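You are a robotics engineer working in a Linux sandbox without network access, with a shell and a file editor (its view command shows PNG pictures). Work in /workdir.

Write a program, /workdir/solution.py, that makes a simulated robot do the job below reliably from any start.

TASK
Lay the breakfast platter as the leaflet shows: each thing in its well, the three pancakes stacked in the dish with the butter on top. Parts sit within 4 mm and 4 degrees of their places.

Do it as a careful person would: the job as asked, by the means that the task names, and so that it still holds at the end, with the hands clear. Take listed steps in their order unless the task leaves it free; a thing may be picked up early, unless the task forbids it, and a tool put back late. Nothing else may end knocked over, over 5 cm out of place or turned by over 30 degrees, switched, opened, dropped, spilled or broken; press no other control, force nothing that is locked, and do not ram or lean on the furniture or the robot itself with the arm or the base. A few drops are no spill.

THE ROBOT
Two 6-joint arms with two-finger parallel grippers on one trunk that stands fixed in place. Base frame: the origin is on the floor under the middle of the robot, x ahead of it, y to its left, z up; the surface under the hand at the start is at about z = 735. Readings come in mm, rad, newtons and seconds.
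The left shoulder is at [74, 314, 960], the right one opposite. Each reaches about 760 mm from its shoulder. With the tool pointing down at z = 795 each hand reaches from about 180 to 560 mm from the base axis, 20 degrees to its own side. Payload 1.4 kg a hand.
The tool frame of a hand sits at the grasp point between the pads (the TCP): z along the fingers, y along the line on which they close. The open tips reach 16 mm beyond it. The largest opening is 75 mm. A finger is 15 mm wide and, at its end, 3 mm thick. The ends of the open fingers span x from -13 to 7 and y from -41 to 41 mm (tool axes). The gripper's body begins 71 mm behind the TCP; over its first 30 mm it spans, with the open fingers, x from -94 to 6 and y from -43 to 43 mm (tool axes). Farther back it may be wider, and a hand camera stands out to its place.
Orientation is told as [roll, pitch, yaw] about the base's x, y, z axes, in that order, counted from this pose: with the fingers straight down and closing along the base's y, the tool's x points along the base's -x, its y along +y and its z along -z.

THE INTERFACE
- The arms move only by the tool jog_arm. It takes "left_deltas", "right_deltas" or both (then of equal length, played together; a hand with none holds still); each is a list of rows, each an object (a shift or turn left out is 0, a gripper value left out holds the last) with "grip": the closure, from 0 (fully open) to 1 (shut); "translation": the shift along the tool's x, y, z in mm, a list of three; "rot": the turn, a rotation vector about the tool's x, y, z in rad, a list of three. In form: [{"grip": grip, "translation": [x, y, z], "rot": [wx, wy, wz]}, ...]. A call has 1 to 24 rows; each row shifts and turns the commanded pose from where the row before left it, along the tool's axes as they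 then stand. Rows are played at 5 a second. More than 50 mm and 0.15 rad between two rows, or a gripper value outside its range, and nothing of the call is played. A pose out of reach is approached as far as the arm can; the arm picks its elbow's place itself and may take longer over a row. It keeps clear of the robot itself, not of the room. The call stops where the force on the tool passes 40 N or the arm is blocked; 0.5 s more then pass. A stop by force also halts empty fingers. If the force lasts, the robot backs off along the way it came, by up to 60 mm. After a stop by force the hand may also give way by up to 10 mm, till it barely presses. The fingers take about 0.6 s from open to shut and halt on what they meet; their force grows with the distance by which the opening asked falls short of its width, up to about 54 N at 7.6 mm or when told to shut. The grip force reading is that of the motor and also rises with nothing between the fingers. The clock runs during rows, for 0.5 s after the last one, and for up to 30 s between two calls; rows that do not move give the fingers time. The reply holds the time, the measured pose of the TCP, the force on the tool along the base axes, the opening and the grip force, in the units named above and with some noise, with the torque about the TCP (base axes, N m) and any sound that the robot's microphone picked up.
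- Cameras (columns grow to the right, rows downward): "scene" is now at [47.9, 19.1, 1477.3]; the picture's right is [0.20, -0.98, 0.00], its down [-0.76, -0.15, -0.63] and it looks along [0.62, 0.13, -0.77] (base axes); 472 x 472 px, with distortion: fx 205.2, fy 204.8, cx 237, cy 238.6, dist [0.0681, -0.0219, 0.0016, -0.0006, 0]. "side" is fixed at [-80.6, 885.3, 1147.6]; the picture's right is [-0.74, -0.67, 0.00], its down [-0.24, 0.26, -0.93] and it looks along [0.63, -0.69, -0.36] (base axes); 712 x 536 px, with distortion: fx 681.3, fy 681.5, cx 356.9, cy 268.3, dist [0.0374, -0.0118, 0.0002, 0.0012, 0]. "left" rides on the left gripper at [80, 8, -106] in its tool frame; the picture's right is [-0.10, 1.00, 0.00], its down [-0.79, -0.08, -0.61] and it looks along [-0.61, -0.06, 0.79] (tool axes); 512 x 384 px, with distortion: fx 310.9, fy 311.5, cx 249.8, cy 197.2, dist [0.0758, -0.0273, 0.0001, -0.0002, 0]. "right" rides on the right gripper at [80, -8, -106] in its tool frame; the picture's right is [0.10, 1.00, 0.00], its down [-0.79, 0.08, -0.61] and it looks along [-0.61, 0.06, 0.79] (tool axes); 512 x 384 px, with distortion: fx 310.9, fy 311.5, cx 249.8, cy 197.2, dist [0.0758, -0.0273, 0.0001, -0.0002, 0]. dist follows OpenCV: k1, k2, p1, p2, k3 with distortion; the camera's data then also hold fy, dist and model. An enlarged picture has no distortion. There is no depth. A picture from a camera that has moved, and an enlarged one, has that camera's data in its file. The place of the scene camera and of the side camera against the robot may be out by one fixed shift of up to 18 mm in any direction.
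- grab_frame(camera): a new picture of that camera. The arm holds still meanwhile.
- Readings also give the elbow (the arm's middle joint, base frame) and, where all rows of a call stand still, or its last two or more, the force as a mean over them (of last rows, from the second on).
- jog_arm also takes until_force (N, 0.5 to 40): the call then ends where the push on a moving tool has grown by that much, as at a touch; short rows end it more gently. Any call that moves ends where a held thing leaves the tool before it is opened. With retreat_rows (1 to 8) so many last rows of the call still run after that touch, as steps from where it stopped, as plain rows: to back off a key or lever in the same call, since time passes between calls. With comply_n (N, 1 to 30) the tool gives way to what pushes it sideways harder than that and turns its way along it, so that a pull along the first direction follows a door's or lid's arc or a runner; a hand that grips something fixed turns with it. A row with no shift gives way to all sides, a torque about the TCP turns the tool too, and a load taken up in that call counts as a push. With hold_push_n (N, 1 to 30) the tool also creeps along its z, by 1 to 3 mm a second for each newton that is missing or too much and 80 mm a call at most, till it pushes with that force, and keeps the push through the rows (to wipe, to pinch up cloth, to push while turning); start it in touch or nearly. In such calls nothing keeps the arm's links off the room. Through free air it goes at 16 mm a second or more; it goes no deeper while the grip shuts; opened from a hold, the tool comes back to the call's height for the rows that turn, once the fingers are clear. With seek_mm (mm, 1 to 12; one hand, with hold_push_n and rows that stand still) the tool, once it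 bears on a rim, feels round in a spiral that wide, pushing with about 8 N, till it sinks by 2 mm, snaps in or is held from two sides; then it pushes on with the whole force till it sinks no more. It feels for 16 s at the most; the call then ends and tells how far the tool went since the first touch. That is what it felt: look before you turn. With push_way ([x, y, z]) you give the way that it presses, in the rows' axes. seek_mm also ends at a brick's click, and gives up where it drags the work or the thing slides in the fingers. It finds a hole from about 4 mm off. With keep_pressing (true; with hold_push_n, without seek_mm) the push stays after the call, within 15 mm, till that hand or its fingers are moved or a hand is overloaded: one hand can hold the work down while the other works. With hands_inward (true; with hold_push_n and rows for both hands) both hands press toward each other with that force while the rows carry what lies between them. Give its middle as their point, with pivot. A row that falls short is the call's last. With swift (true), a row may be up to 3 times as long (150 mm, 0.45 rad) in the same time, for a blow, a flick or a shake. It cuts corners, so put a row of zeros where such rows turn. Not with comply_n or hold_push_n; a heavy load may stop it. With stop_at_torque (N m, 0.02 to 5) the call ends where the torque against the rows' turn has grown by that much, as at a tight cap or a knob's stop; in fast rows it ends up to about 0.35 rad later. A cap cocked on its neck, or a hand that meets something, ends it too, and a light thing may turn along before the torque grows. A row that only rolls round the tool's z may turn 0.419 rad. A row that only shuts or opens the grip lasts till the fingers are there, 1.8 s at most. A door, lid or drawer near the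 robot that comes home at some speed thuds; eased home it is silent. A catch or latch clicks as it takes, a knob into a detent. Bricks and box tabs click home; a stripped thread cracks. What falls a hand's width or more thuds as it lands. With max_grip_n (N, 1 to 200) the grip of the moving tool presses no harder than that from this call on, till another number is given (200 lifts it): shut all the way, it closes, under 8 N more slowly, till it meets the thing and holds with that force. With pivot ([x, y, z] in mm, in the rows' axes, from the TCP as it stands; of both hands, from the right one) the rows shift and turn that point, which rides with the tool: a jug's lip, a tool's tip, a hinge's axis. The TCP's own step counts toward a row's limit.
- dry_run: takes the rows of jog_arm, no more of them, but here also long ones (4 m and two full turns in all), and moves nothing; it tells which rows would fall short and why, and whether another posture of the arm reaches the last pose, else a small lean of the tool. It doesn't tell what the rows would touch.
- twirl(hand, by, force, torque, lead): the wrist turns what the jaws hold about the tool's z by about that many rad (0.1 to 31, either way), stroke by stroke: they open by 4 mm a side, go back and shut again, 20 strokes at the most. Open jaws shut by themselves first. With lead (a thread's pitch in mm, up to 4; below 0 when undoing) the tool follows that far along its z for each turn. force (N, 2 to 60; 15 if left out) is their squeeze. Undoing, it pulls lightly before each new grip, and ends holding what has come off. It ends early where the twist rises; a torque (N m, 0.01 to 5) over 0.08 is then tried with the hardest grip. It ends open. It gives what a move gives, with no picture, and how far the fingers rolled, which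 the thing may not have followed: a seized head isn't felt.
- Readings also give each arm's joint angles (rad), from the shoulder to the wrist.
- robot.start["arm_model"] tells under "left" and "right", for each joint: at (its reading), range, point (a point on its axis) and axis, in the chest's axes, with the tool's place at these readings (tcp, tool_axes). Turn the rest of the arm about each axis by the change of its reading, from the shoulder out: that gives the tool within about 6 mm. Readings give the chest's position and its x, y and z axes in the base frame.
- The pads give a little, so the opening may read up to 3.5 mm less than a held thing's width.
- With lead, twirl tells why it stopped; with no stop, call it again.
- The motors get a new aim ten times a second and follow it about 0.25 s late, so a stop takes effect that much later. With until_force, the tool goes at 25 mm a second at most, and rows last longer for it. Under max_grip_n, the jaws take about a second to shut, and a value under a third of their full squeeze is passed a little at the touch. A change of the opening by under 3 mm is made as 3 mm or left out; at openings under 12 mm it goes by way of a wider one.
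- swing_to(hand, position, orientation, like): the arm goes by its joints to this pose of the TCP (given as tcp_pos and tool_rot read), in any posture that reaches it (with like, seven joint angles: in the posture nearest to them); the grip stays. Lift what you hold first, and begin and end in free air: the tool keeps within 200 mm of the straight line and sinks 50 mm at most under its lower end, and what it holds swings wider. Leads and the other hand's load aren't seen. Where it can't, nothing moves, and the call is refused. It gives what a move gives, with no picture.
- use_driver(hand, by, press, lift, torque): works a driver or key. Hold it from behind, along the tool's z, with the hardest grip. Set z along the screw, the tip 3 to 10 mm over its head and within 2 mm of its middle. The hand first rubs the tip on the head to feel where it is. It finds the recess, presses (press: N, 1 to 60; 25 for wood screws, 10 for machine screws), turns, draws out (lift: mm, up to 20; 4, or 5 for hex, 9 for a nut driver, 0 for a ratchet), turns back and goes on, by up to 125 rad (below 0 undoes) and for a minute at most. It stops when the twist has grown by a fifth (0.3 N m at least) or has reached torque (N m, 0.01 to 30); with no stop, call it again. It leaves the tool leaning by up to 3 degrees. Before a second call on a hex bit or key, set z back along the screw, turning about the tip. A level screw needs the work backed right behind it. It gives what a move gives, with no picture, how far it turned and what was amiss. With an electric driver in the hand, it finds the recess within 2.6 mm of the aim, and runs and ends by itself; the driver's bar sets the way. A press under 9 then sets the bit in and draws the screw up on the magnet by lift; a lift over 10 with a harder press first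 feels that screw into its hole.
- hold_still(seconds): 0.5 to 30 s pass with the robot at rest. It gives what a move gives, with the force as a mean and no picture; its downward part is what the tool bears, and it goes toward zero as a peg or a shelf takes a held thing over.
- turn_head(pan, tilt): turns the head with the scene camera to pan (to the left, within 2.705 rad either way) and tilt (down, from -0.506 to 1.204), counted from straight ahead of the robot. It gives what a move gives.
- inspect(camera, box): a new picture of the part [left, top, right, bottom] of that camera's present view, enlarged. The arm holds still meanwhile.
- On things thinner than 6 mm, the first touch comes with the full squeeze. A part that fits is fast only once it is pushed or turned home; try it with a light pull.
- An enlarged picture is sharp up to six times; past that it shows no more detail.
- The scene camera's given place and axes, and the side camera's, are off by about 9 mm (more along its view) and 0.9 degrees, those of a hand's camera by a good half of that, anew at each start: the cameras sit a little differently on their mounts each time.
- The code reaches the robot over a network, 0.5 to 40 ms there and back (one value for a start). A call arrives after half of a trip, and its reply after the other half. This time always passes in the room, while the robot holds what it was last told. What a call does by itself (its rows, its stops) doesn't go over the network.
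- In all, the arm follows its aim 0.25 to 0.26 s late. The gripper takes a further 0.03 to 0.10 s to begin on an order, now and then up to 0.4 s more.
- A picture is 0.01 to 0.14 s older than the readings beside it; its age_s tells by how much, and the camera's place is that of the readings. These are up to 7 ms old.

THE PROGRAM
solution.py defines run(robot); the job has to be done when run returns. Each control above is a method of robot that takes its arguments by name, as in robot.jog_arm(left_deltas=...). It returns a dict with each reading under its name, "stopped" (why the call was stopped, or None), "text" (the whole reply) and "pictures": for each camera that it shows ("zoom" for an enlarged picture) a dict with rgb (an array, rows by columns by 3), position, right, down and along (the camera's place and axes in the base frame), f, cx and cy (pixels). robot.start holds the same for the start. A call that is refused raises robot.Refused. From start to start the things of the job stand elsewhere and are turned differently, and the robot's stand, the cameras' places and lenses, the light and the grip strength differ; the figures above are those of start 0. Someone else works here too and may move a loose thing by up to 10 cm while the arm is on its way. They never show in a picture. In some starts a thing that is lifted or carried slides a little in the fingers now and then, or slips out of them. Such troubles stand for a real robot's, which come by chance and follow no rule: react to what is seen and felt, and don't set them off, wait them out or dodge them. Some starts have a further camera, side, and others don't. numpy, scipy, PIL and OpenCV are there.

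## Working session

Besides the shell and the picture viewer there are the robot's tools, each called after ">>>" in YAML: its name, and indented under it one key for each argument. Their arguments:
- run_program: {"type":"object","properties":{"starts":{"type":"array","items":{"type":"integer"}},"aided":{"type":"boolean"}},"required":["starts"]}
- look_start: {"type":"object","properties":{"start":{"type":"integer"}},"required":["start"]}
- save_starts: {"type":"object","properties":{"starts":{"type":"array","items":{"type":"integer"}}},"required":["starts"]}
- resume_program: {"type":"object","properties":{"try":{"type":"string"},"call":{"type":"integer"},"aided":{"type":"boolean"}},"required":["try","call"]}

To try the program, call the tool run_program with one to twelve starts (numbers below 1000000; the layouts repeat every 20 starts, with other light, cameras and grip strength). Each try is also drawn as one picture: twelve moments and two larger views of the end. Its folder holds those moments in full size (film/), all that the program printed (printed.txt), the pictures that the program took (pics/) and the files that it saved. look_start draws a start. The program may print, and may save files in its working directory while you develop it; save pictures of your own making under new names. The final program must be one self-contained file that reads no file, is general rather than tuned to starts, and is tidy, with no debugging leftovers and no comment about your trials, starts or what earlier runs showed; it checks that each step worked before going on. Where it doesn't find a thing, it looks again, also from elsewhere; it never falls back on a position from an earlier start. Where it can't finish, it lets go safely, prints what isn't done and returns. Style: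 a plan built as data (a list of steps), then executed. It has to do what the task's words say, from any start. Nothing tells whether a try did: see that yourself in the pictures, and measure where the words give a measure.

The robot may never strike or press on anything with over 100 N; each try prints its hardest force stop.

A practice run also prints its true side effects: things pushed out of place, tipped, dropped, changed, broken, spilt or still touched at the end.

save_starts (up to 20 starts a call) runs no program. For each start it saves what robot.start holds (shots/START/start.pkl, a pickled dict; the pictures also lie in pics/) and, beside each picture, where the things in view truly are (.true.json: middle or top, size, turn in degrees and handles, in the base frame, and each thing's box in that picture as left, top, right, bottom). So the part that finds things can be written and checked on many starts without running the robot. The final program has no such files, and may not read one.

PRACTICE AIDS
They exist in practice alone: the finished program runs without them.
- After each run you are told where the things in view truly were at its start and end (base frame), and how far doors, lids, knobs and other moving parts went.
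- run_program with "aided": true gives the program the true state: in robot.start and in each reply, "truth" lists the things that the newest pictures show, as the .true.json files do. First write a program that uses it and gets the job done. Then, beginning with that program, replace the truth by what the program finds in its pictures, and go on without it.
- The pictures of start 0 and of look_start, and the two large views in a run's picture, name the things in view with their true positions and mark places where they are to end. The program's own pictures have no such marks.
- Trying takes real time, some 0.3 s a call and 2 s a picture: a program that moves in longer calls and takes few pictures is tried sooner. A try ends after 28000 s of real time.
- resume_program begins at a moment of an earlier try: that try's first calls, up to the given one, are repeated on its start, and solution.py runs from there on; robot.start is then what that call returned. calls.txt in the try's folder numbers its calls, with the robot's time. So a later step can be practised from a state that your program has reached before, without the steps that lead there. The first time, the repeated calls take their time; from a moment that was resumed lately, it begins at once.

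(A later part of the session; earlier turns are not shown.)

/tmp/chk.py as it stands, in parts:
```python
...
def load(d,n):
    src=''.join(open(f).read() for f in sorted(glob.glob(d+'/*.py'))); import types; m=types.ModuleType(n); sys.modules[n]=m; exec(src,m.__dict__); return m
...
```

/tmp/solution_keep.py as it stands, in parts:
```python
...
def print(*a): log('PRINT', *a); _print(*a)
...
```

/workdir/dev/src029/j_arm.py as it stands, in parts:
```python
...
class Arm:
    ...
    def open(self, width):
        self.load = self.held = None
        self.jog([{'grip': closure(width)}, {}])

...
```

```bash
cd /workdir; grep -n -i "butter" runs/033_start106/log.txt | cut -c1-260; cd dev; python judge.py 033 2>&1 | tail -30
```

```text
10:[9] spot butter p[496.3 364.  750.5] z[0. 0. 1.] g1.00 m1.00 s1.00
124:[188] measure butter p[495.5 363.5 750.6] z[0. 0. 1.] g1.00 m1.00,1.00 s1.00,1.00
128:[198] pick butter left True tilt 11.94 open 44.20 miss [ 1.   0.2 -0.2] opening 16.70 6.00
129:[198] PRINT butter: the fingers did not close on the butter as expected
131:[203] measure butter p[497.3 363.3 750.3] z[ 0. -0.  1.] g0.76 m0.76 s1.00
135:[211] pick butter left True tilt 11.98 open 44.20 miss [-1.1  0.4 -0.6] opening 21.20 2.10
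138:[215] held butter p[435.5 -26.9 866.5] z[ 0.02 -0.01  1.  ] g0.93 m0.93 s0.61 [-0.3 -0.   0.3] [-0.1  1.1  0.2]
140:[217] held butter p[436.3 -26.7 837.1] z[0.01 0.01 1.  ] g0.91 m0.91 s0.61 [-0.1 -0.   0.2] [ 0.1  0.5 -0.1]
147:[225] measure butter p[435.5 -27.4 830.3] z[-0. -0.  1.] g0.95 m0.95 s1.00
150:[228] measure butter p[435.4 -27.5 830.5] z[-0. -0.  1.] g0.85 m0.96,0.73 s1.00,1.00
151:[228] error butter [-0.2 -0.4  0.2] 0.35
431:[649] confirm butter p[435.9 -27.5 830.5] z[0. 0. 1.] g0.83 m0.87 s1.00 [0.6 0.  0. ] -1.22
033_start102 615 OK spoon 1.0 fork 2.2 dish 1.1 napkin 2.3 pancake 2.2 eggcup 1.0 pot 1.0 cup 1.5 pancake 1.4 cruet 1.0 lid 1.0 egg 1.1/t2 pancake 1.0 cube 1.5/y1
033_start106 649 OK spoon 1.0 fork 2.2 dish 1.5 napkin 1.2 pancake 1.0 eggcup 1.0 pot 1.4 cup 1.1/y1 pancake 1.4 cruet 1.0 lid 1.0 egg 1.1/t2 pancake 1.4 cube 2.0
033_start113 674 OK spoon 2.0 fork 2.2 dish 1.1 napkin 2.1/t2 pancake 0.0 eggcup 1.0 pot 1.0 cup 2.3 pancake 1.0 cruet 0.0 lid 1.0 egg 1.1 pancake 2.0 cube 0.4/y1
033_start114 569 OK spoon 2.2/y1 fork 1.4 dish 1.1 pancake 1.0 eggcup 1.0 napkin 3.4/y3/t60 pot 1.4 cup 2.3 pancake 2.2 cruet 1.4 lid 2.2 egg 1.1/t1 pancake 2.0 cube 1.1/y-1
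033_start96 602 OK spoon 2.2 fork 1.4 dish 1.1 napkin 0.7/t1 pancake 2.0 eggcup 1.4 pot 1.4 cup 2.0 pancake 3.0 cruet 1.4 lid 1.4 egg 1.5/t1 pancake 2.0 cube 2.3
033_start97 693 OK spoon 0.0 fork 1.4 dish 1.1 napkin 1.6/y1 pancake 1.0 eggcup 1.0 pot 1.0 cup 1.1/y3 pancake 1.0 cruet 1.4 lid 1.4 egg 1.1/t2 pancake 1.0 cube 1.1/y-1
033_start98 508 OK spoon 0.7 fork 2.0/y-1 dish 1.2 napkin 2.6/y1 pancake 2.4 eggcup 0.4 pot 1.8 cup 1.2/y1 pancake 1.3 cruet 1.7 lid 1.8 egg 0.6/t1 pancake 1.3 cube 1.3
033_start99 558 OK spoon 1.6/y1 fork 1.7 dish 0.6 napkin 2.7/y1 pancake 0.7 eggcup 1.7 pot 1.0 cup 1.2/y1 pancake 1.0 cruet 1.3 lid 1.8 egg 1.8 pancake 2.0 cube 1.7/y1
```

```bash
cd /workdir/dev; cat src/h_hand.py src/j_arm.py
```

```text
# ---------------------------------------------------------------- the hand's shape and its grasps

FULL_OPENING = 75.
# Sections through a finger, in tool axes: z, front edge x, back edge x, thickness.
FINGER = np.array([(16, 7, -6, 3), (6, 7.5, -14, 4.5), (-5, 8, -23, 6), (-15, 8.5, -32, 8), (-25, 9, -42, 12),
                   (-33, 9.5, -54, 15.5), (-41, 10, -68, 19), (-47, 10.5, -93, 22), (-62, 11, -94, 23)])
FINGER_POINTS = np.array([(x, y, z) for z, front, back, thick in FINGER
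                          for x in np.linspace(back, front, int((front - back) / (7 + thick / 2)) + 2)
                          for y in ((0, thick) if z > 10 or x in (back, front) else (thick,))])
BODY_POINTS = np.array([(x, y, -66) for x in np.linspace(-96, 8, 6) for y in np.linspace(-43, 43, 5)]
                       + [(x, y, z) for x in (-100, 6) for y in (-43, -14, 14, 43) for z in (-82, -102)]
                       + [(x, 0, -111) for x in (20, 40, 60)]
                       + [(x, y, z) for x, z in ((71, -113), (88, -99), (103, -117)) for y in (-20, 0, 20)], float)
OUTERMOST = np.vstack([BODY_POINTS[[0, 4, 25, 29]], BODY_POINTS[30:46], BODY_POINTS[-9:], [(0, 0, 0)]])
MOTOR_RADIUS = 42.


def finger_points(T, opening):
    """Points on the fingers, for any array of tool poses and openings."""
    half = np.asarray(opening)[..., None, None] / 2 * T[..., None, :3, 1]
    return np.concatenate([apply(T, FINGER_POINTS) + half, apply(T, FINGER_POINTS * (1, -1, 1)) - half], -2)


def motor_centres(hand, q, T):
    """The middles of the three wrist motors, for any array of joint angles and their tool poses."""
    azimuth, pitch = -SIDES[hand] * q[..., 0], q[..., 1:4].sum(-1, keepdims=True) - np.pi / 2
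    radial = np.stack([np.cos(azimuth), np.sin(azimuth), 0 * azimuth], -1)
    wrist = T[..., :3, 3] - T[..., :3, :3] @ WRIST_TO_TCP
    return np.stack([wrist, wrist + 72 * (radial * np.sin(pitch) + UP * np.cos(pitch)),
                     wrist - 74 * (radial * np.cos(pitch) - UP * np.sin(pitch))], -2)


def trunk_gap(hand, q):
    """How far a hand at these joint readings stays from where the robot halts it for its own trunk's sake."""
    T = forward(hand, q)
    points, motors = apply(T, OUTERMOST), motor_centres(hand, q, T)

    def from_slab(p):
        return np.linalg.norm(np.maximum(np.abs(p - (27, 0, 835)) - (128, 440, 30), 0), axis=-1).min(-1)

    def from_column(p):
        d = np.abs(p - shoulder(hand) + 30 * UP)
        return np.linalg.norm(np.maximum(d - 65 * UP, 0), axis=-1).min(-1)
    return np.minimum.reduce([from_slab(points) - 16, from_slab(motors) - 62,
                              from_column(points) - 66, from_column(motors) - 130])


def hand_triangles(opening):
    """What hides things from the hand's own camera, slightly enlarged."""
    def skin(sections):
        rings = np.array([[(x0, y0, z), (x1, y0, z), (x1, y1, z), (x0, y1, z)] for z, x0, x1, y0, y1 in sections])
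        a, b = rings[:-1], rings[1:]
        a2, b2 = np.roll(a, 1, 1), np.roll(b, 1, 1)
        return np.stack([a, a2, b, a2, b2, b], 2).reshape(-1, 3, 3)
    finger = skin([(z + 2, back - 1, front + 1, opening / 2 - 1 - z / 40, opening / 2 + thick + 2)
                   for z, front, back, thick in FINGER[[0, 3, 7, 8]]])
    faces = np.vstack([finger, finger * (1, -1, 1), skin([(z, -94, 10, -66, 66) for z in (-59, -100)])])
    return np.vstack([faces, faces[:, ::-1]])


@dataclass
class Spot:
    """Where the pads meet a thing that stands as it is meant to; heights count from its bottom."""
    width: float
    height: float
    tips: float = 0.            # the least height of the fingertips
    x: float = 0.
    y: float = 0.
    yaw: float = 0.             # degrees
    lean: float = 0.            # degrees
    depth: float = 8.           # how far the tips reach past the spot
    cost: float = 0.
    pitches: range = range(-140, 141, 7)    # degrees about the line on which the fingers close


class Grasps:
    """The tool's poses in a thing's frame: [variant that the thing's symmetry makes equal, type of grasp]."""

    def __init__(self, kind, force, symmetry, spots, frame=np.eye(3)):
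        bottom = (SHAPES[kind].vertices @ frame)[:, 2].min()
        poses, rows = [], []
        for spot in spots:
            for pitch in spot.pitches:
                R = rot_x(spot.lean * DEG) @ rot_z(spot.yaw * DEG) @ rot_y(pitch * DEG) @ DOWN
                drop = max(-R[2] @ (x, 0, spot.depth) for x in FINGER[0, 1:3])
                at = np.array([spot.x, spot.y, bottom + max(spot.height, spot.tips + drop)])
                poses.append(pose(frame) @ pose(R, at - (FINGER[0, 0] - spot.depth) * R[:, 2]))
                rows.append((spot.width, spot.cost))
        self.poses = np.array([pose(rot_z(a)) for a in around(symmetry)])[:, None] @ np.array(poses)
        self.force, (self.width, self.cost) = force, np.array(rows).T


STEEP = range(-48, 49, 4)
CUTLERY_SPOTS = [Spot(19.2, tips + 3.5, tips, x, yaw=yaw, cost=cost + shallow, pitches=STEEP) for yaw in (0, 180)
                 for x, cost in ((3.5, .5), (-10, .1), (-25, 0), (-45, .5), (-67, 1)) for tips, shallow in ((5.5, 0), (7.5, 1))]
CUTLERY_SPOTS += [Spot(4.9, 7, 3, x, yaw=yaw, depth=4, pitches=pitches)        # by the neck, where room is scarce
                  for yaw, x, pitches in ((0, 19.5, range(-28, 1, 4)), (180, 22, range(-28, -11, 4)))]
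GRASPS = {kind: Grasps(kind, *rest) for kind, rest in {      # force, symmetry, spots
    'dish': (200, 36, [Spot(3.6, 20, 12.5, x, 63.6, yaw, lean=-6, pitches=STEEP[::2]) for x, yaw in ((-3.4, 0), (3.4, 180))]),
    'pancake': (3, 36, [Spot(56, 13, 4), Spot(56, 17, 8, cost=.7)]),
    'butter': (3, 4, [Spot(22.2, 8, 3, pitches=STEEP), Spot(22.2, 12, 7, cost=1, pitches=STEEP),
                      Spot(22.2, 7.6, -20, depth=6, cost=2)]),
    'egg cup': (30, 36, [Spot(42, 35, depth=11)]),
    'egg': (10, 36, [Spot(42.6, 24), Spot(42.6, 24, depth=4, cost=1.5)]
            + [Spot(54, 27, lean=lean, cost=2, pitches=range(1)) for lean in (-90, 90)]),
    'cruet': (30, 36, [Spot(41.6, 32), Spot(41.6, 42, cost=.5)]),
    'pot': (30, 36, [Spot(46, 20, 9), Spot(46, 30, cost=.5)]),
    'lid': (30, 36, [Spot(14.6, 22, 14)]),
    'cup': (30, 1, [Spot(58, 38, yaw=side + yaw, cost=abs(yaw) / 60) for side in (0, 180) for yaw in range(-30, 31, 10)]
            + [Spot(58, 38, yaw=side + yaw, cost=5, pitches=pitches)        # for when it has fallen and rests on its handle
               for side, pitches in ((0, range(-119, -27, 7)), (180, range(28, 120, 7))) for yaw in (-56, 56)]),
    'napkin': (12, 1, [Spot(32, 16, 8.5, x, yaw=yaw, cost=abs(x) / 45, pitches=STEEP) for yaw in (0, 180) for x in (0, -28, 28)],
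               rot_y(-np.pi / 2)),
    'fork': (30, 1, CUTLERY_SPOTS),
    'spoon': (30, 1, CUTLERY_SPOTS),
}.items()}


def symmetries(kind, steps):
    """Turns about a thing's own axis that make no difference to the job."""
    count = len(GRASPS[kind].poses)
    return pose(rot_z(around(steps if count > 4 else count)))



# ---------------------------------------------------------------- moving an arm

FRICTION = np.array([.007, .0055, .012, .0135, .015, .0145])    # how far a moving joint trails its aim,
BURDEN = np.array([0, .0024, 0, 0, 0, 0])                       # how much more for each N m that it bears,
TAUT = np.array([.6, 0, 0, .25, .6, .6])                        # and the share of this that takes up its play at rest
RELUCTANCE = np.array([1.5, 1.2, 2., 1., .6, .7])               # against using each joint for a small correction
JOINT_SETS = np.array(list(product((0, 1), repeat=6)))
LIFTER = np.eye(6)[1]                                           # the joint that raises and lowers the whole arm


def reading(reply, hand):
    return pose(Rotation.from_euler('xyz', reply[hand + '_tool_rot']).as_matrix() @ DOWN, reply[hand + '_tcp_pos'])


def within(across, along, degrees):
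    """A leeway for a twist: level and vertical shifts in mm, and turns."""
    return np.array([across, across, along] + [degrees * DEG] * 3)


def closure(opening):
    return float(np.clip(1 - opening / FULL_OPENING, 0, 1))


class Arm:
    """One arm. All poses that it takes and gives are true poses in the world's frame."""

    def __init__(self, robot, hand):
        self.robot, self.hand = robot, hand
        self.command = reading(robot.start, hand)
        self.model = ArmModel(hand, inverse(self.command) @ View(robot.start['pictures'][hand], hand).told)
        self.offset = np.eye(4)         # a correction of the model that holds near the present pose
        self.in_step = True             # whether `command` is known to be the robot's own
        self.parked = False
        self.sag = np.zeros(6)          # how far the joints would rest from their aims if there were no friction
        self.way = np.zeros(6)          # the way in which each joint last moved
        self.load = self.held = None    # the thing in the hand, and its pose in the tool's frame
        self.load_width = 0.
        self.note(robot.start)

    def note(self, reply):
        self.reply, self.opening = reply, reply[self.hand + '_opening']
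        self.joints = joints_for(self.hand, reading(reply, self.hand))[0]

    @property
    def aim(self):
        return joints_for(self.hand, self.command)[0]

    @property
    def q(self):
        """The joint readings, less the twist that the motors' effort puts into them."""
        return self.joints + self.model.bend(self.joints, self.aim - self.joints) - self.model.bend(self.joints)

    @property
    def tool(self):
        return self.offset @ self.model.tool(self.joints, self.aim - self.joints)

    def near(self, T, angle, distance):
        return angle_between(self.tool, T) < angle and np.linalg.norm((T - self.tool)[:2, 3]) < distance

    # -- talking to the robot

    def jog(self, rows, **options):
        """Play rows; tell whether they were all in reach."""
        self.parked = False
        self.note(self.robot.jog_arm(**{self.hand + '_deltas': rows}, **options))
        stopped, text = self.reply['stopped'], self.reply['text']
        if self.load is not None and (self.opening < self.load_width / 2 - 2 or 'left the tool' in text):
            self.load.pose = self.tool @ self.held
            self.load.lose()
            self.load = self.held = None
            stopped = stopped or 'it lost its load'
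        if self.reply['stopped'] or 'out of reach' in text:
            self.command, self.in_step = reading(self.reply, self.hand), bool(self.reply['stopped'])
            self.get_in_step()
        if stopped or 'leant on' in text:
            raise Trouble(f'the {self.hand} arm stopped: {stopped or "it touched something"}')
        return 'out of reach' not in text

    def get_in_step(self):
        """Give the robot a fresh command, as its own is unknown after a row that fell short."""
        if not self.in_step:
            T = forward(self.hand, self.joints + self.sag)
            try:
                self.note(self.robot.swing_to(
                    hand=self.hand, position=T[:3, 3].tolist(), like=self.reply[self.hand + '_joint angles'],
                    orientation=Rotation.from_matrix(T[:3, :3] @ DOWN).as_euler('xyz').tolist()))
                self.command, self.in_step = T, True
            except self.robot.Refused:
                pass

    def play(self, aims, grip=None):
        """Give the motors one aim after another, a row for each unless the step is too long for one."""
        aims, reached = list(aims), True
        while aims:
            rows = []
            while aims and len(rows) < 24:
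                step, change = inverse(self.command) @ forward(self.hand, aims[0]), aims[0] - self.aim
                size = max(np.linalg.norm(step[:3, 3]) / 40, np.linalg.norm(turn_of(step)) / .12, np.abs(change).max() / .2)
                parts = int(size) + 1
                T = forward(self.hand, self.aim + change / parts if parts > 1 else aims.pop(0))
                step, self.command = inverse(self.command) @ T, T
                rows.append({'translation': step[:3, 3].tolist(), 'rot': turn_of(step).tolist()})
            if grip is not None:
                rows[0]['grip'], grip = grip, None
            reached = self.jog(rows)
        return reached

    # -- allowing for friction

    def lead(self, q, way):
        """How far the aims have to lead joints at q to move each one its way, or to leave it be."""
        return self.sag + np.where(way, way, TAUT * self.way) * (FRICTION + BURDEN * np.abs(gravity_torque(self.hand, q)))

    def drive(self, path, ways, grip=None):
        """Move the joints along a path, then ease off until friction holds them; tell whether it was all in reach."""
        aims = [q + self.lead(q, way) for q, way in zip(path, ways)]
        self.way = np.where(ways[-1], ways[-1], self.way)
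        reached = self.play(aims + aims[-1:] * 2 + [path[-1] + self.lead(path[-1], np.zeros(6))], grip)
        self.get_in_step()
        return reached

    def learn_sag(self, change):
        self.sag = np.clip(self.sag + change, -.06, .06)

    def follow(self, legs, pace=30., grip=None):
        """Go along legs of tool poses, at about `pace` mm a row."""
        path, ways = [self.q], [np.zeros(6)]
        for leg in legs:
            q = self.model.readings_for(inverse(self.offset) @ leg)
            length = np.maximum(np.linalg.norm(np.diff(leg[:, :3, 3], axis=0), axis=1), 270 * np.abs(np.diff(q, axis=0)).max(1))
            run = np.r_[0, np.cumsum(length)]
            if run[-1] < 1:
                continue
            at = np.linspace(0, run[-1], int(run[-1] / pace) + 2)
            q = np.stack([np.interp(at, run, column) for column in q.T], 1)
            for here, step in zip(q, np.gradient(q, axis=0)):
                path.append(here)
                ways.append(np.where(np.abs(step) > .0015, np.sign(step), ways[-1]))
        if self.drive(path[1:] or path, ways[1:] or ways, grip):
            self.learn_sag(.6 * (path[-1] - self.q) * np.abs(ways[-1]))

    def travel(self, T, room, opening=None, margin=16):
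        """Go to a pose by way of free air, opening the fingers to a given width on the way."""
        self.offset = np.eye(4)
        load = None if self.load is None else apply(self.held, self.load.shape.points[:200])
        legs = way_over(self.model, room, self.tool, within_reach(self.model, T), max(self.opening, opening or 0), load, margin)
        self.follow(legs, 36 if load is None else 28, None if opening is None else closure(opening))

    def go_straight(self, T, grip=None):
        start = self.tool
        step = twist_between(start, T, start[:3, 3])
        path = np.array([twisted(start, s * step, start[:3, 3]) for s in np.linspace(0, 1, 6)])
        self.follow([within_reach(self.model, path)], 10, grip)

    def rise(self, by):
        self.go_straight(shifted(self.tool, by * way_out(self.tool)))

    def miss(self, T, point):
        return twist_between(self.tool, T, apply(self.tool, point))

    def jacobian(self, point):
        """How each joint moves and turns a point in the tool's frame."""
        tool, pivots, axes = chain(self.hand, self.q)
        return np.c_[np.cross(axes, apply(tool, point) - pivots), axes].T

    def correction(self, T, point, leeway, reluctance):
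        """Joint steps toward T. No joint goes just where it is told, so as few are used as will do."""
        J, miss = self.jacobian(point) / leeway[:, None], self.miss(T, point) / leeway
        used = J.T * JOINT_SETS[..., None]
        steps = np.linalg.solve(used @ used.transpose(0, 2, 1) + 200 * np.eye(6), used @ miss[:, None])[..., 0]
        return steps[(((miss - steps @ J.T) ** 2 + 200 * steps ** 2).sum(1) + JOINT_SETS @ reluctance).argmin()]

    def settle(self, T, point, leeway, tries, hover=None):
        """Edge the tool toward T until a point in the tool's frame is near enough; return what that point still lacks.

        With `hover`, a least and a greatest height, stay that far short of T, so that the lifting joint alone can do the rest.
        """
        for attempt in range(tries + 1):
            step = self.correction(T, point, leeway * (1 + attempt / 14), RELUCTANCE - (3 * LIFTER if hover else 0))
            lack, lift = self.miss(T, point)[:3], self.jacobian(point)[:3, 1]
            if hover:
                lack -= lift * lack[2] / lift[2]
                step[1] = 0 if hover[0] < -lift[2] * step[1] < hover[1] else step[1] + np.mean(hover) / lift[2]
            goal, way = self.q + step, np.sign(step)
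            if attempt == tries or not step.any() or not self.drive([goal] * 2, [way] * 2):
                break
            stuck = (goal - self.q) * way > np.abs(step) - .0012
            self.learn_sag(.5 * (goal - self.q) * np.abs(way) + .3 * stuck * (self.lead(goal, way) - self.sag) * np.abs(way))
        log('settle', attempt, bool(hover), self.miss(T, point)[2])
        return lack

    def set_down(self, T, point):
        """Go the last few mm down to T, pressing gently on whatever comes first; return what the point still lacks."""
        lack = self.miss(T, point)[:3]
        for extra in (1.5, 3.5, 5):
            before, step = lack[2], LIFTER * (lack[2] - extra) / self.jacobian(point)[2, 1]
            self.drive([self.q + share * step for share in (.1, .4, .7, 1)], [LIFTER] * 4)
            lack = self.miss(T, point)[:3]
            if lack[2] > -1.2 or (extra > 1.5 and lack[2] < before + 1):
                break
        return lack

    # -- fingers and camera

    def shut(self, force):
        """Close the fingers until they stand still."""
        self.jog([{'grip': 1.}, {}], max_grip_n=force)
        for _ in range(4):
            before = self.opening
            self.jog([{}])
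            if before - self.opening < .6:
                break
        self.load_width = self.opening

    def open_to(self, width):
        self.load = self.held = None
        self.jog([{'grip': closure(width)}, {}])

    def look(self):
        view = View(self.robot.grab_frame(camera=self.hand)['pictures'][self.hand], self.hand)
        view.pose = self.tool @ self.model.mount()
        view.blockers = [apply(self.tool, hand_triangles(self.opening))]
        view.slack = .3
        if self.load is not None:
            self.load.pose = self.tool @ self.held
        return view
```

```bash
cd /workdir/dev; cat > gp1.py <<'E'
import pickle,sys,numpy as np
np.set_printoptions(precision=1,suppress=True,linewidth=200)
st,C=pickle.load(open('/workdir/runs/%s/calls.pkl'%sys.argv[1],'rb'))
for i in range(int(sys.argv[2]),int(sys.argv[3])):
    n,k,r=C[i]
    h='left' if 'left_deltas' in k or k.get('camera')=='left' else 'right'
    rows=k.get(h+'_deltas',[])
    tr=[t for t in r.get('truth',[]) if sys.argv[4] in t.get('name','')] if len(sys.argv)>4 else ''
    print(i,n,len(rows),[x.get('grip') for x in rows if 'grip' in x],{a:b for a,b in k.items() if 'deltas' not in a},'t',r.get('time'),'open',r.get(h+'_opening'),'ff',r.get(h+'_finger_force'),np.array(r.get(h+'_tcp_pos',[])),np.array(r.get(h+'_contact_force',[])),r.get('stopped'),tr)
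    if len(sys.argv)>5: print(r['text'])
E
python gp1.py 033_start106 186 214 butter | cut -c1-420; python gp1.py 033_start106 195 198 butter 1 | cut -c1-600
```

```text
186 jog_arm 17 [0.0] {} t 447.9 open 75.0 ff 0.0 [485.1 368.2 819.3] [ 2.4  0.2 -0.4] None [{'name': 'butter cube', 'centre': [485.0, 366.0, 750.0], 'size': [22.0, 22.0, 15.0], 'yaw': 164.0, 'tilt': 0, 'foot_top_z': [743.0, 758.0]}]
187 grab_frame 0 [] {'camera': 'left'} t None open None ff None [] [] None [{'name': 'butter cube', 'centre': [485.0, 366.0, 750.0], 'size': [22.0, 22.0, 15.0], 'yaw': 164.0, 'tilt': 0, 'foot_top_z': [743.0, 758.0]}]
188 jog_arm 8 [0.4106666666666666] {} t 450.7 open 45.2 ff 0.1 [481.1 367.  783.6] [0.6 1.1 0. ] None [{'name': 'butter cube', 'centre': [485.0, 366.0, 750.0], 'size': [22.0, 22.0, 15.0], 'yaw': 164.0, 'tilt': 0, 'foot_top_z': [743.0, 758.0]}]
189 jog_arm 5 [] {} t 452.7 open 42.2 ff 0.2 [485.2 366.  783.8] [ 1.1  0.  -0.1] None [{'name': 'butter cube', 'centre': [485.0, 366.0, 750.0], 'size': [22.0, 22.0, 15.0], 'yaw': 164.0, 'tilt': 0, 'foot_top_z': [743.0, 758.0]}]
190 jog_arm 6 [] {} t 455.0 open 42.3 ff 0.1 [487.2 364.3 766.4] [1.  0.6 0.7] None [{'name': 'butter cube', 'centre': [485.0, 366.0, 750.0], 'size': [22.0, 22.0, 15.0], 'yaw': 164.0, 'tilt': 0, 'foot_top_z': [743.0, 758.0]}]
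191 jog_arm 5 [] {} t 457.1 open 42.2 ff 0.1 [486.3 365.9 764.8] [-0.1  0.2 -0.4] None [{'name': 'butter cube', 'centre': [485.0, 366.0, 750.0], 'size': [22.0, 22.0, 15.0], 'yaw': 164.0, 'tilt': 0, 'foot_top_z': [743.0, 758.0]}]
192 jog_arm 5 [] {} t 459.2 open 45.2 ff 0.1 [483.5 365.4 764.9] [ 1.  -0.1  0.2] None [{'name': 'butter cube', 'centre': [485.0, 366.0, 750.0], 'size': [22.0, 22.0, 15.0], 'yaw': 164.0, 'tilt': 0, 'foot_top_z': [743.0, 758.0]}]
193 jog_arm 5 [] {} t 461.2 open 45.2 ff 0.1 [487.2 365.8 765. ] [0.8 0.1 0. ] None [{'name': 'butter cube', 'centre': [485.0, 366.0, 750.0], 'size': [22.0, 22.0, 15.0], 'yaw': 164.0, 'tilt': 0, 'foot_top_z': [743.0, 758.0]}]
194 jog_arm 5 [] {} t 463.3 open 42.2 ff 0.0 [484.2 365.2 764.7] [-0.6  0.6  0. ] None [{'name': 'butter cube', 'centre': [485.0, 366.0, 750.0], 'size': [22.0, 22.0, 15.0], 'yaw': 164.0, 'tilt': 0, 'foot_top_z': [743.0, 758.0]}]
195 jog_arm 2 [1.0] {'max_grip_n': 3} t 465.5 open 20.1 ff 9.2 [484.3 365.  764.8] [-0.6  0.6 -0.4] None [{'name': 'butter cube', 'centre': [485.0, 366.0, 751.0], 'size': [22.0, 22.0, 15.0], 'yaw': 163.0, 'tilt': 1, 'foot_top_z': [743.0, 758.0]}]
196 jog_arm 1 [] {} t 466.7 open 16.2 ff 20.4 [484.3 364.9 764.9] [-0.9  0.9 -0.7] None [{'name': 'butter cube', 'centre': [485.0, 366.0, 751.0], 'size': [22.0, 22.0, 15.0], 'yaw': 164.0, 'tilt': 1, 'foot_top_z': [743.0, 758.0]}]
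197 jog_arm 1 [] {} t 467.5 open 16.7 ff 6.0 [484.4 364.9 764.9] [-0.7  0.8 -0.2] None [{'name': 'butter cube', 'centre': [485.0, 366.0, 751.0], 'size': [22.0, 22.0, 15.0], 'yaw': 164.0, 'tilt': 1, 'foot_top_z': [743.0, 758.0]}]
198 jog_arm 2 [0.5906666666666667] {} t 468.4 open 30.6 ff 0.1 [484.4 364.8 764.9] [-1.1  0.7  0.2] None [{'name': 'butter cube', 'centre': [485.0, 366.0, 750.0], 'size': [22.0, 22.0, 15.0], 'yaw': 164.0, 'tilt': 0, 'foot_top_z': [743.0, 758.0]}]
199 jog_arm 10 [] {} t 470.9 open 30.6 ff 0.0 [483.9 364.2 824. ] [ 0.2 -0.1 -1.3] None [{'name': 'butter cube', 'centre': [485.0, 366.0, 750.0], 'size': [22.0, 22.0, 15.0], 'yaw': 164.0, 'tilt': 0, 'foot_top_z': [743.0, 758.0]}]
200 jog_arm 24 [0.0] {} t 476.7 open 75.0 ff 0.1 [482.  367.6 814.4] [ 5.2  1.6 -0.6] None [{'name': 'butter cube', 'centre': [485.0, 366.0, 750.0], 'size': [22.0, 22.0, 15.0], 'yaw': 164.0, 'tilt': 0, 'foot_top_z': [743.0, 758.0]}]
201 jog_arm 4 [] {} t 478.0 open 75.0 ff 0.0 [483.5 367.9 814.5] [ 4.1  0.8 -1.5] None [{'name': 'butter cube', 'centre': [485.0, 366.0, 750.0], 'size': [22.0, 22.0, 15.0], 'yaw': 164.0, 'tilt': 0, 'foot_top_z': [743.0, 758.0]}]
202 grab_frame 0 [] {'camera': 'left'} t None open None ff None [] [] None [{'name': 'butter cube', 'centre': [485.0, 366.0, 750.0], 'size': [22.0, 22.0, 15.0], 'yaw': 164.0, 'tilt': 0, 'foot_top_z': [743.0, 758.0]}]
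203 jog_arm 7 [0.4106666666666666] {} t 480.6 open 47.9 ff 0.0 [487.2 366.  785.5] [ 0.6 -0.6 -0.5] None [{'name': 'butter cube', 'centre': [485.0, 366.0, 750.0], 'size': [22.0, 22.0, 15.0], 'yaw': 164.0, 'tilt': 0, 'foot_top_z': [743.0, 758.0]}]
204 jog_arm 6 [] {} t 482.4 open 45.1 ff 0.0 [484.5 366.7 765.6] [-0.7 -0.2  0. ] None [{'name': 'butter cube', 'centre': [485.0, 366.0, 750.0], 'size': [22.0, 22.0, 15.0], 'yaw': 164.0, 'tilt': 0, 'foot_top_z': [743.0, 758.0]}]
205 jog_arm 5 [] {} t 483.9 open 45.1 ff 0.1 [487.2 367.  765.8] [ 2.6  1.  -1.2] None [{'name': 'butter cube', 'centre': [485.0, 366.0, 750.0], 'size': [22.0, 22.0, 15.0], 'yaw': 164.0, 'tilt': 0, 'foot_top_z': [743.0, 758.0]}]
206 jog_arm 5 [] {} t 485.5 open 45.1 ff 0.0 [485.8 366.6 762.9] [-1.1  0.1 -0.7] None [{'name': 'butter cube', 'centre': [485.0, 366.0, 750.0], 'size': [22.0, 22.0, 15.0], 'yaw': 164.0, 'tilt': 0, 'foot_top_z': [743.0, 758.0]}]
207 jog_arm 5 [] {} t 487.0 open 45.1 ff 0.1 [487.4 366.7 766.2] [ 3.3  1.8 -1. ] None [{'name': 'butter cube', 'centre': [485.0, 366.0, 750.0], 'size': [22.0, 22.0, 15.0], 'yaw': 164.0, 'tilt': 0, 'foot_top_z': [743.0, 758.0]}]
208 jog_arm 5 [] {} t 488.6 open 45.1 ff 0.1 [487.2 366.6 765.3] [1.3 1.1 0.2] None [{'name': 'butter cube', 'centre': [485.0, 366.0, 750.0], 'size': [22.0, 22.0, 15.0], 'yaw': 164.0, 'tilt': 0, 'foot_top_z': [743.0, 758.0]}]
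209 jog_arm 2 [1.0] {'max_grip_n': 3} t 491.1 open 21.2 ff 2.0 [487.2 366.4 765.4] [ 1.8 -0.3 -0.5] None [{'name': 'butter cube', 'centre': [485.0, 366.0, 751.0], 'size': [22.0, 22.0, 15.0], 'yaw': 164.0, 'tilt': 0, 'foot_top_z': [743.0, 758.0]}]
210 jog_arm 1 [] {} t 491.9 open 21.2 ff 2.1 [487.2 366.4 765.4] [ 3.   0.7 -0.4] None [{'name': 'butter cube', 'centre': [485.0, 366.0, 751.0], 'size': [22.0, 22.0, 15.0], 'yaw': 164.0, 'tilt': 0, 'foot_top_z': [743.0, 758.0]}]
211 jog_arm 7 [] {} t 493.8 open 21.2 ff 2.0 [482.3 365.5 784.7] [ 0.1 -0.1 -0.7] None [{'name': 'butter cube', 'centre': [480.0, 365.0, 770.0], 'size': [22.0, 22.0, 15.0], 'yaw': 164.0, 'tilt': 1, 'foot_top_z': [762.0, 777.0]}]
212 jog_arm 24 [] {} t 499.8 open 21.2 ff 2.2 [422.2 -34.4 884.6] [ 1.3 -0.2  2.5] None [{'name': 'butter cube', 'centre': [423.0, -25.0, 866.0], 'size': [22.0, 22.0, 15.0], 'yaw': 180.0, 'tilt': 0, 'foot_top_z': [859.0, 874.0]}]
213 jog_arm 2 [] {} t 500.8 open 21.2 ff 1.9 [422.2 -34.2 885.2] [-4.   4.9 -2.7] None [{'name': 'butter cube', 'centre': [423.0, -25.0, 866.0], 'size': [22.0, 22.0, 15.0], 'yaw': 180.0, 'tilt': 0, 'foot_top_z': [859.0, 874.0]}]
195 jog_arm 2 [1.0] {'max_grip_n': 3} t 465.5 open 20.1 ff 9.2 [484.3 365.  764.8] [-0.6  0.6 -0.4] None [{'name': 'butter cube', 'centre': [485.0, 366.0, 751.0], 'size': [22.0, 22.0, 15.0], 'yaw': 163.0, 'tilt': 1, 'foot_top_z': [743.0, 758.0]}]
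time: 465.5
left_tcp_pos: [484.3, 365.0, 764.8]
left_tool_rot: [-0.005, -0.258, 1.272]
left_contact_force: [-0.6, 0.6, -0.4]
left_mean force: [-0.96, 0.44, -0.22]
left_ft_torque: [-0.02, -0.06, -0.04]
left_opening: 20.1
left_finger_force: 9.2
left_joint angles: [-0.152, 0.789, 0.0, 1.59, 0.642, 1.801, 1.105]
left_elbow: [264.9, 331.1, 1146.0]
right_tcp_pos: [214.2, -538.7, 985.9]
right_tool_rot: [-0.011, 0.019, -0.869]
right_contact_force: [0.1, 0.0, -0.1]
right_mean force: [-0.14, -0.15, -0.04]
right_ft_torque: [-0.01, -0.04, 0.0]
right_opening: 75.0
right_finger_force: 0.1
right_joint angles: [-0.974, 0.229, 0.0, 1.548, 1.381, 1.583, -0.105]
right_elbow: [105.0, -365.9, 1217.1]
left joints allow a turn about the tool's z of: [3.316, -0.873]
chest position: [-0.1, -0.1, 960.1]
chest axes: [[1.0, 0.0, 0.0], [0.0, 1.0, 0.0], [0.0, 0.0, 1.0]]
head pan, tilt: [-0.002, 1.051]
196 jog_arm 1 [] {} t 466.7 open 16.2 ff 20.4 [484.3 364.9 764.9] [-0.9  0.9 -0.7] None [{'name': 'butter cube', 'centre': [485.0, 366.0, 751.0], 'size': [22.0, 22.0, 15.0], 'yaw': 164.0, 'tilt': 1, 'foot_top_z': [743.0, 758.0]}]
time: 466.7
left_tcp_pos: [484.3, 364.9, 764.9]
left_tool_rot: [-0.005, -0.258, 1.272]
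left_contact_force: [-0.9, 0.9, -0.7]
left_mean force: [-1.12, 0.35, 0.15]
left_ft_torque: [-0.01, -0.03, -0.06]
left_opening: 16.2
left_finger_force: 20.4
left_joint angles: [-0.152, 0.789, 0.0, 1.59, 0.642, 1.801, 1.105]
left_elbow: [264.9, 331.1, 1146.0]
right_tcp_pos: [214.2, -538.7, 985.9]
right_tool_rot: [-0.011, 0.019, -0.869]
right_contact_force: [-0.6, -0.2, 1.0]
right_mean force: [-0.05, 0.14, 0.18]
right_ft_torque: [0.02, -0.03, 0.02]
right_opening: 75.0
right_finger_force: 0.1
right_joint angles: [-0.974, 0.229, 0.0, 1.548, 1.381, 1.583, -0.105]
right_elbow: [105.0, -365.9, 1217.1]
left joints allow a turn about the tool's z of: [3.316, -0.873]
chest position: [-0.1, -0.1, 960.1]
chest axes: [[1.0, 0.0, 0.0], [0.0, 1.0, 0.0], [0.0, 0.0, 1.0]]
head pan, tilt: [-0.002, 1.051]
197 jog_arm 1 [] {} t 467.5 open 16.7 ff 6.0 [484.4 364.9 764.9] [-0.7  0.8 -0.2] None [{'name': 'butter cube', 'centre': [485.0, 366.0, 751.0], 'size': [22.0, 22.0, 15.0], 'yaw': 164.0, 'tilt': 1, 'foot_top_z': [743.0, 758.0]}]
time: 467.5
left_tcp_pos: [484.4, 364.9, 764.9]
left_tool_rot: [-0.005, -0.258, 1.271]
left_contact_force: [-0.7, 0.8, -0.2]
left_mean force: [-0.98, 0.35, 0.09]
left_ft_torque: [-0.02, -0.03, -0.04]
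left_opening: 16.7
left_finger_force: 6.0
left_joint angles: [-0.152, 0.789, 0.0, 1.59, 0.642, 1.801, 1.105]
left_elbow: [264.9, 331.1, 1146.0]
right_tcp_pos: [214.2, -538.7, 985.9]
right_tool_rot: [-0.011, 0.019, -0.869]
right_contact_force: [-0.3, -0.3, -0.3]
right_mean force: [0.02, -0.18, -0.24]
right_ft_torque: [-0.01, 0.0, 0.01]
right_opening: 75.0
right_finger_force: 0.1
right_joint angles: [-0.974, 0.229, 0.0, 1.548, 1.381, 1.583, -0.105]
right_elbow: [105.0, -365.9, 1217.1]
left joints allow a turn about the tool's z of: [3.316, -0.873]
chest position: [-0.1, -0.1, 960.1]
chest axes: [[1.0, 0.0, 0.0], [0.0, 1.0, 0.0], [0.0, 0.0, 1.0]]
head pan, tilt: [-0.002, 1.051]
```

```bash
cd /workdir; grep -h "pick butter" runs/02[0-9]*/log.txt runs/03*/log.txt | awk '{print $(NF-1), $NF}' | sort -n | tr '\n' ';'; echo; echo; grep -h "pick pancake" runs/02[0-9]*/log.txt runs/03*/log.txt | awk '{print $(NF-1), $NF}' | sort -n | tr '\n' ';'
```

```text
0.00 40.50;16.70 6.00;18.00 5.20;18.50 6.40;18.60 6.00;18.80 5.70;18.90 5.70;19.10 7.20;19.20 5.00;19.50 2.20;19.90 5.80;20.00 5.70;20.00 7.10;20.10 2.10;20.20 7.20;20.20 7.30;20.30 5.60;20.30 6.90;20.40 6.10;20.40 7.00;20.40 8.00;20.50 5.80;20.50 5.90;20.50 7.00;20.60 4.50;20.60 5.20;20.60 5.70;20.60 5.90;20.70 4.50;20.70 4.80;20.70 4.80;20.70 5.60;20.70 6.10;20.70 6.60;20.80 4.30;20.80 5.00;20.80 5.00;20.80 6.30;20.90 4.20;20.90 4.20;20.90 4.30;20.90 4.80;20.90 4.90;20.90 5.00;21.00 3.60;21.00 4.50;21.00 4.70;21.00 4.80;21.00 4.90;21.10 3.50;21.10 4.90;21.20 2.10;21.20 2.40;21.20 2.70;21.30 2.10;21.30 2.20;21.30 2.40;21.30 2.40;21.40 1.20;21.40 2.00;21.40 2.20;21.40 2.20;21.60 2.10;21.60 2.30;21.60 2.50;

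0.00 0.00;0.00 0.00;42.40 7.00;44.80 6.50;45.20 6.40;45.20 6.50;45.60 6.30;45.60 6.50;46.10 4.80;46.20 8.00;46.40 4.70;46.50 4.50;46.60 7.50;46.90 7.40;47.00 5.40;47.00 6.00;47.20 4.10;47.20 5.90;47.40 5.30;47.60 3.80;47.60 3.90;47.60 5.40;47.70 2.40;47.70 2.80;47.70 5.60;47.90 3.20;47.90 3.30;47.90 3.50;47.90 3.60;47.90 3.60;47.90 3.70;47.90 3.80;47.90 3.80;47.90 3.90;47.90 4.20;47.90 6.60;48.00 2.90;48.00 2.90;48.00 3.10;48.00 3.10;48.00 3.20;48.00 3.30;48.00 3.40;48.00 3.70;48.00 4.10;48.00 5.30;48.10 2.50;48.10 3.00;48.10 3.20;48.10 3.30;48.10 3.40;48.10 3.50;48.10 3.50;48.10 3.90;48.10 4.10;48.20 2.80;48.20 3.10;48.20 3.50;48.20 3.80;48.30 2.90;48.30 3.50;48.30 3.60;48.30 3.60;48.30 4.10;48.30 4.40;48.30 4.70;48.40 3.70;48.40 3.90;48.40 4.10;48.40 4.40;48.40 4.70;48.50 4.10;48.50 4.30;48.50 4.80;48.50 4.90;48.60 3.40;48.60 4.20;48.60 4.20;48.60 4.40;48.60 5.10;49.00 2.80;49.10 2.60;49.20 2.60;49.20 3.10;49.20 4.10;49.30 2.10;49.30 2.20;49.30 2.40;49.30 2.50;49.30 2.50;49.30 2.80;49.30 2.90;49.30 3.10;49.30 3.20;49.30 3.30;49.30 3.50;49.30 3.60;49.30 3.60;49.30 3.70;49.40 2.70;49.40 3.00;49.40 3.10;49.40 3.10;49.40 3.20;49.40 3.30;49.40 3.40;49.40 3.60;49.50 2.30;49.50 3.00;49.50 3.10;49.50 3.20;49.50 3.40;49.50 3.50;49.50 3.50;49.50 3.70;49.50 3.90;49.60 2.00;49.60 2.50;49.60 3.00;49.60 3.30;49.60 3.40;49.70 2.40;49.70 2.70;49.70 2.90;49.70 4.10;49.70 4.30;49.90 2.00;49.90 3.10;50.00 2.40;50.00 2.60;50.00 3.00;50.10 2.50;50.20 2.40;50.20 2.50;50.20 2.60;50.20 2.70;50.20 2.90;50.30 2.20;50.30 2.80;50.30 2.90;50.40 2.00;50.40 2.00;50.40 2.00;50.40 2.20;50.40 2.20;50.40 2.20;50.40 2.30;50.40 2.40;50.40 2.50;50.40 2.60;50.40 2.60;50.40 2.70;50.40 2.70;50.40 2.70;50.40 2.80;50.50 1.80;50.50 1.90;50.50 2.10;50.50 2.30;50.50 2.30;50.50 2.40;50.50 2.50;50.50 2.50;50.50 2.60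;50.50 3.00;50.60 2.00;50.60 2.20;50.60 2.40;50.60 2.70;50.70 2.10;50.70 2.10;50.70 2.10;50.70 2.30;50.70 2.70;50.80 2.70;51.10 2.30;
```

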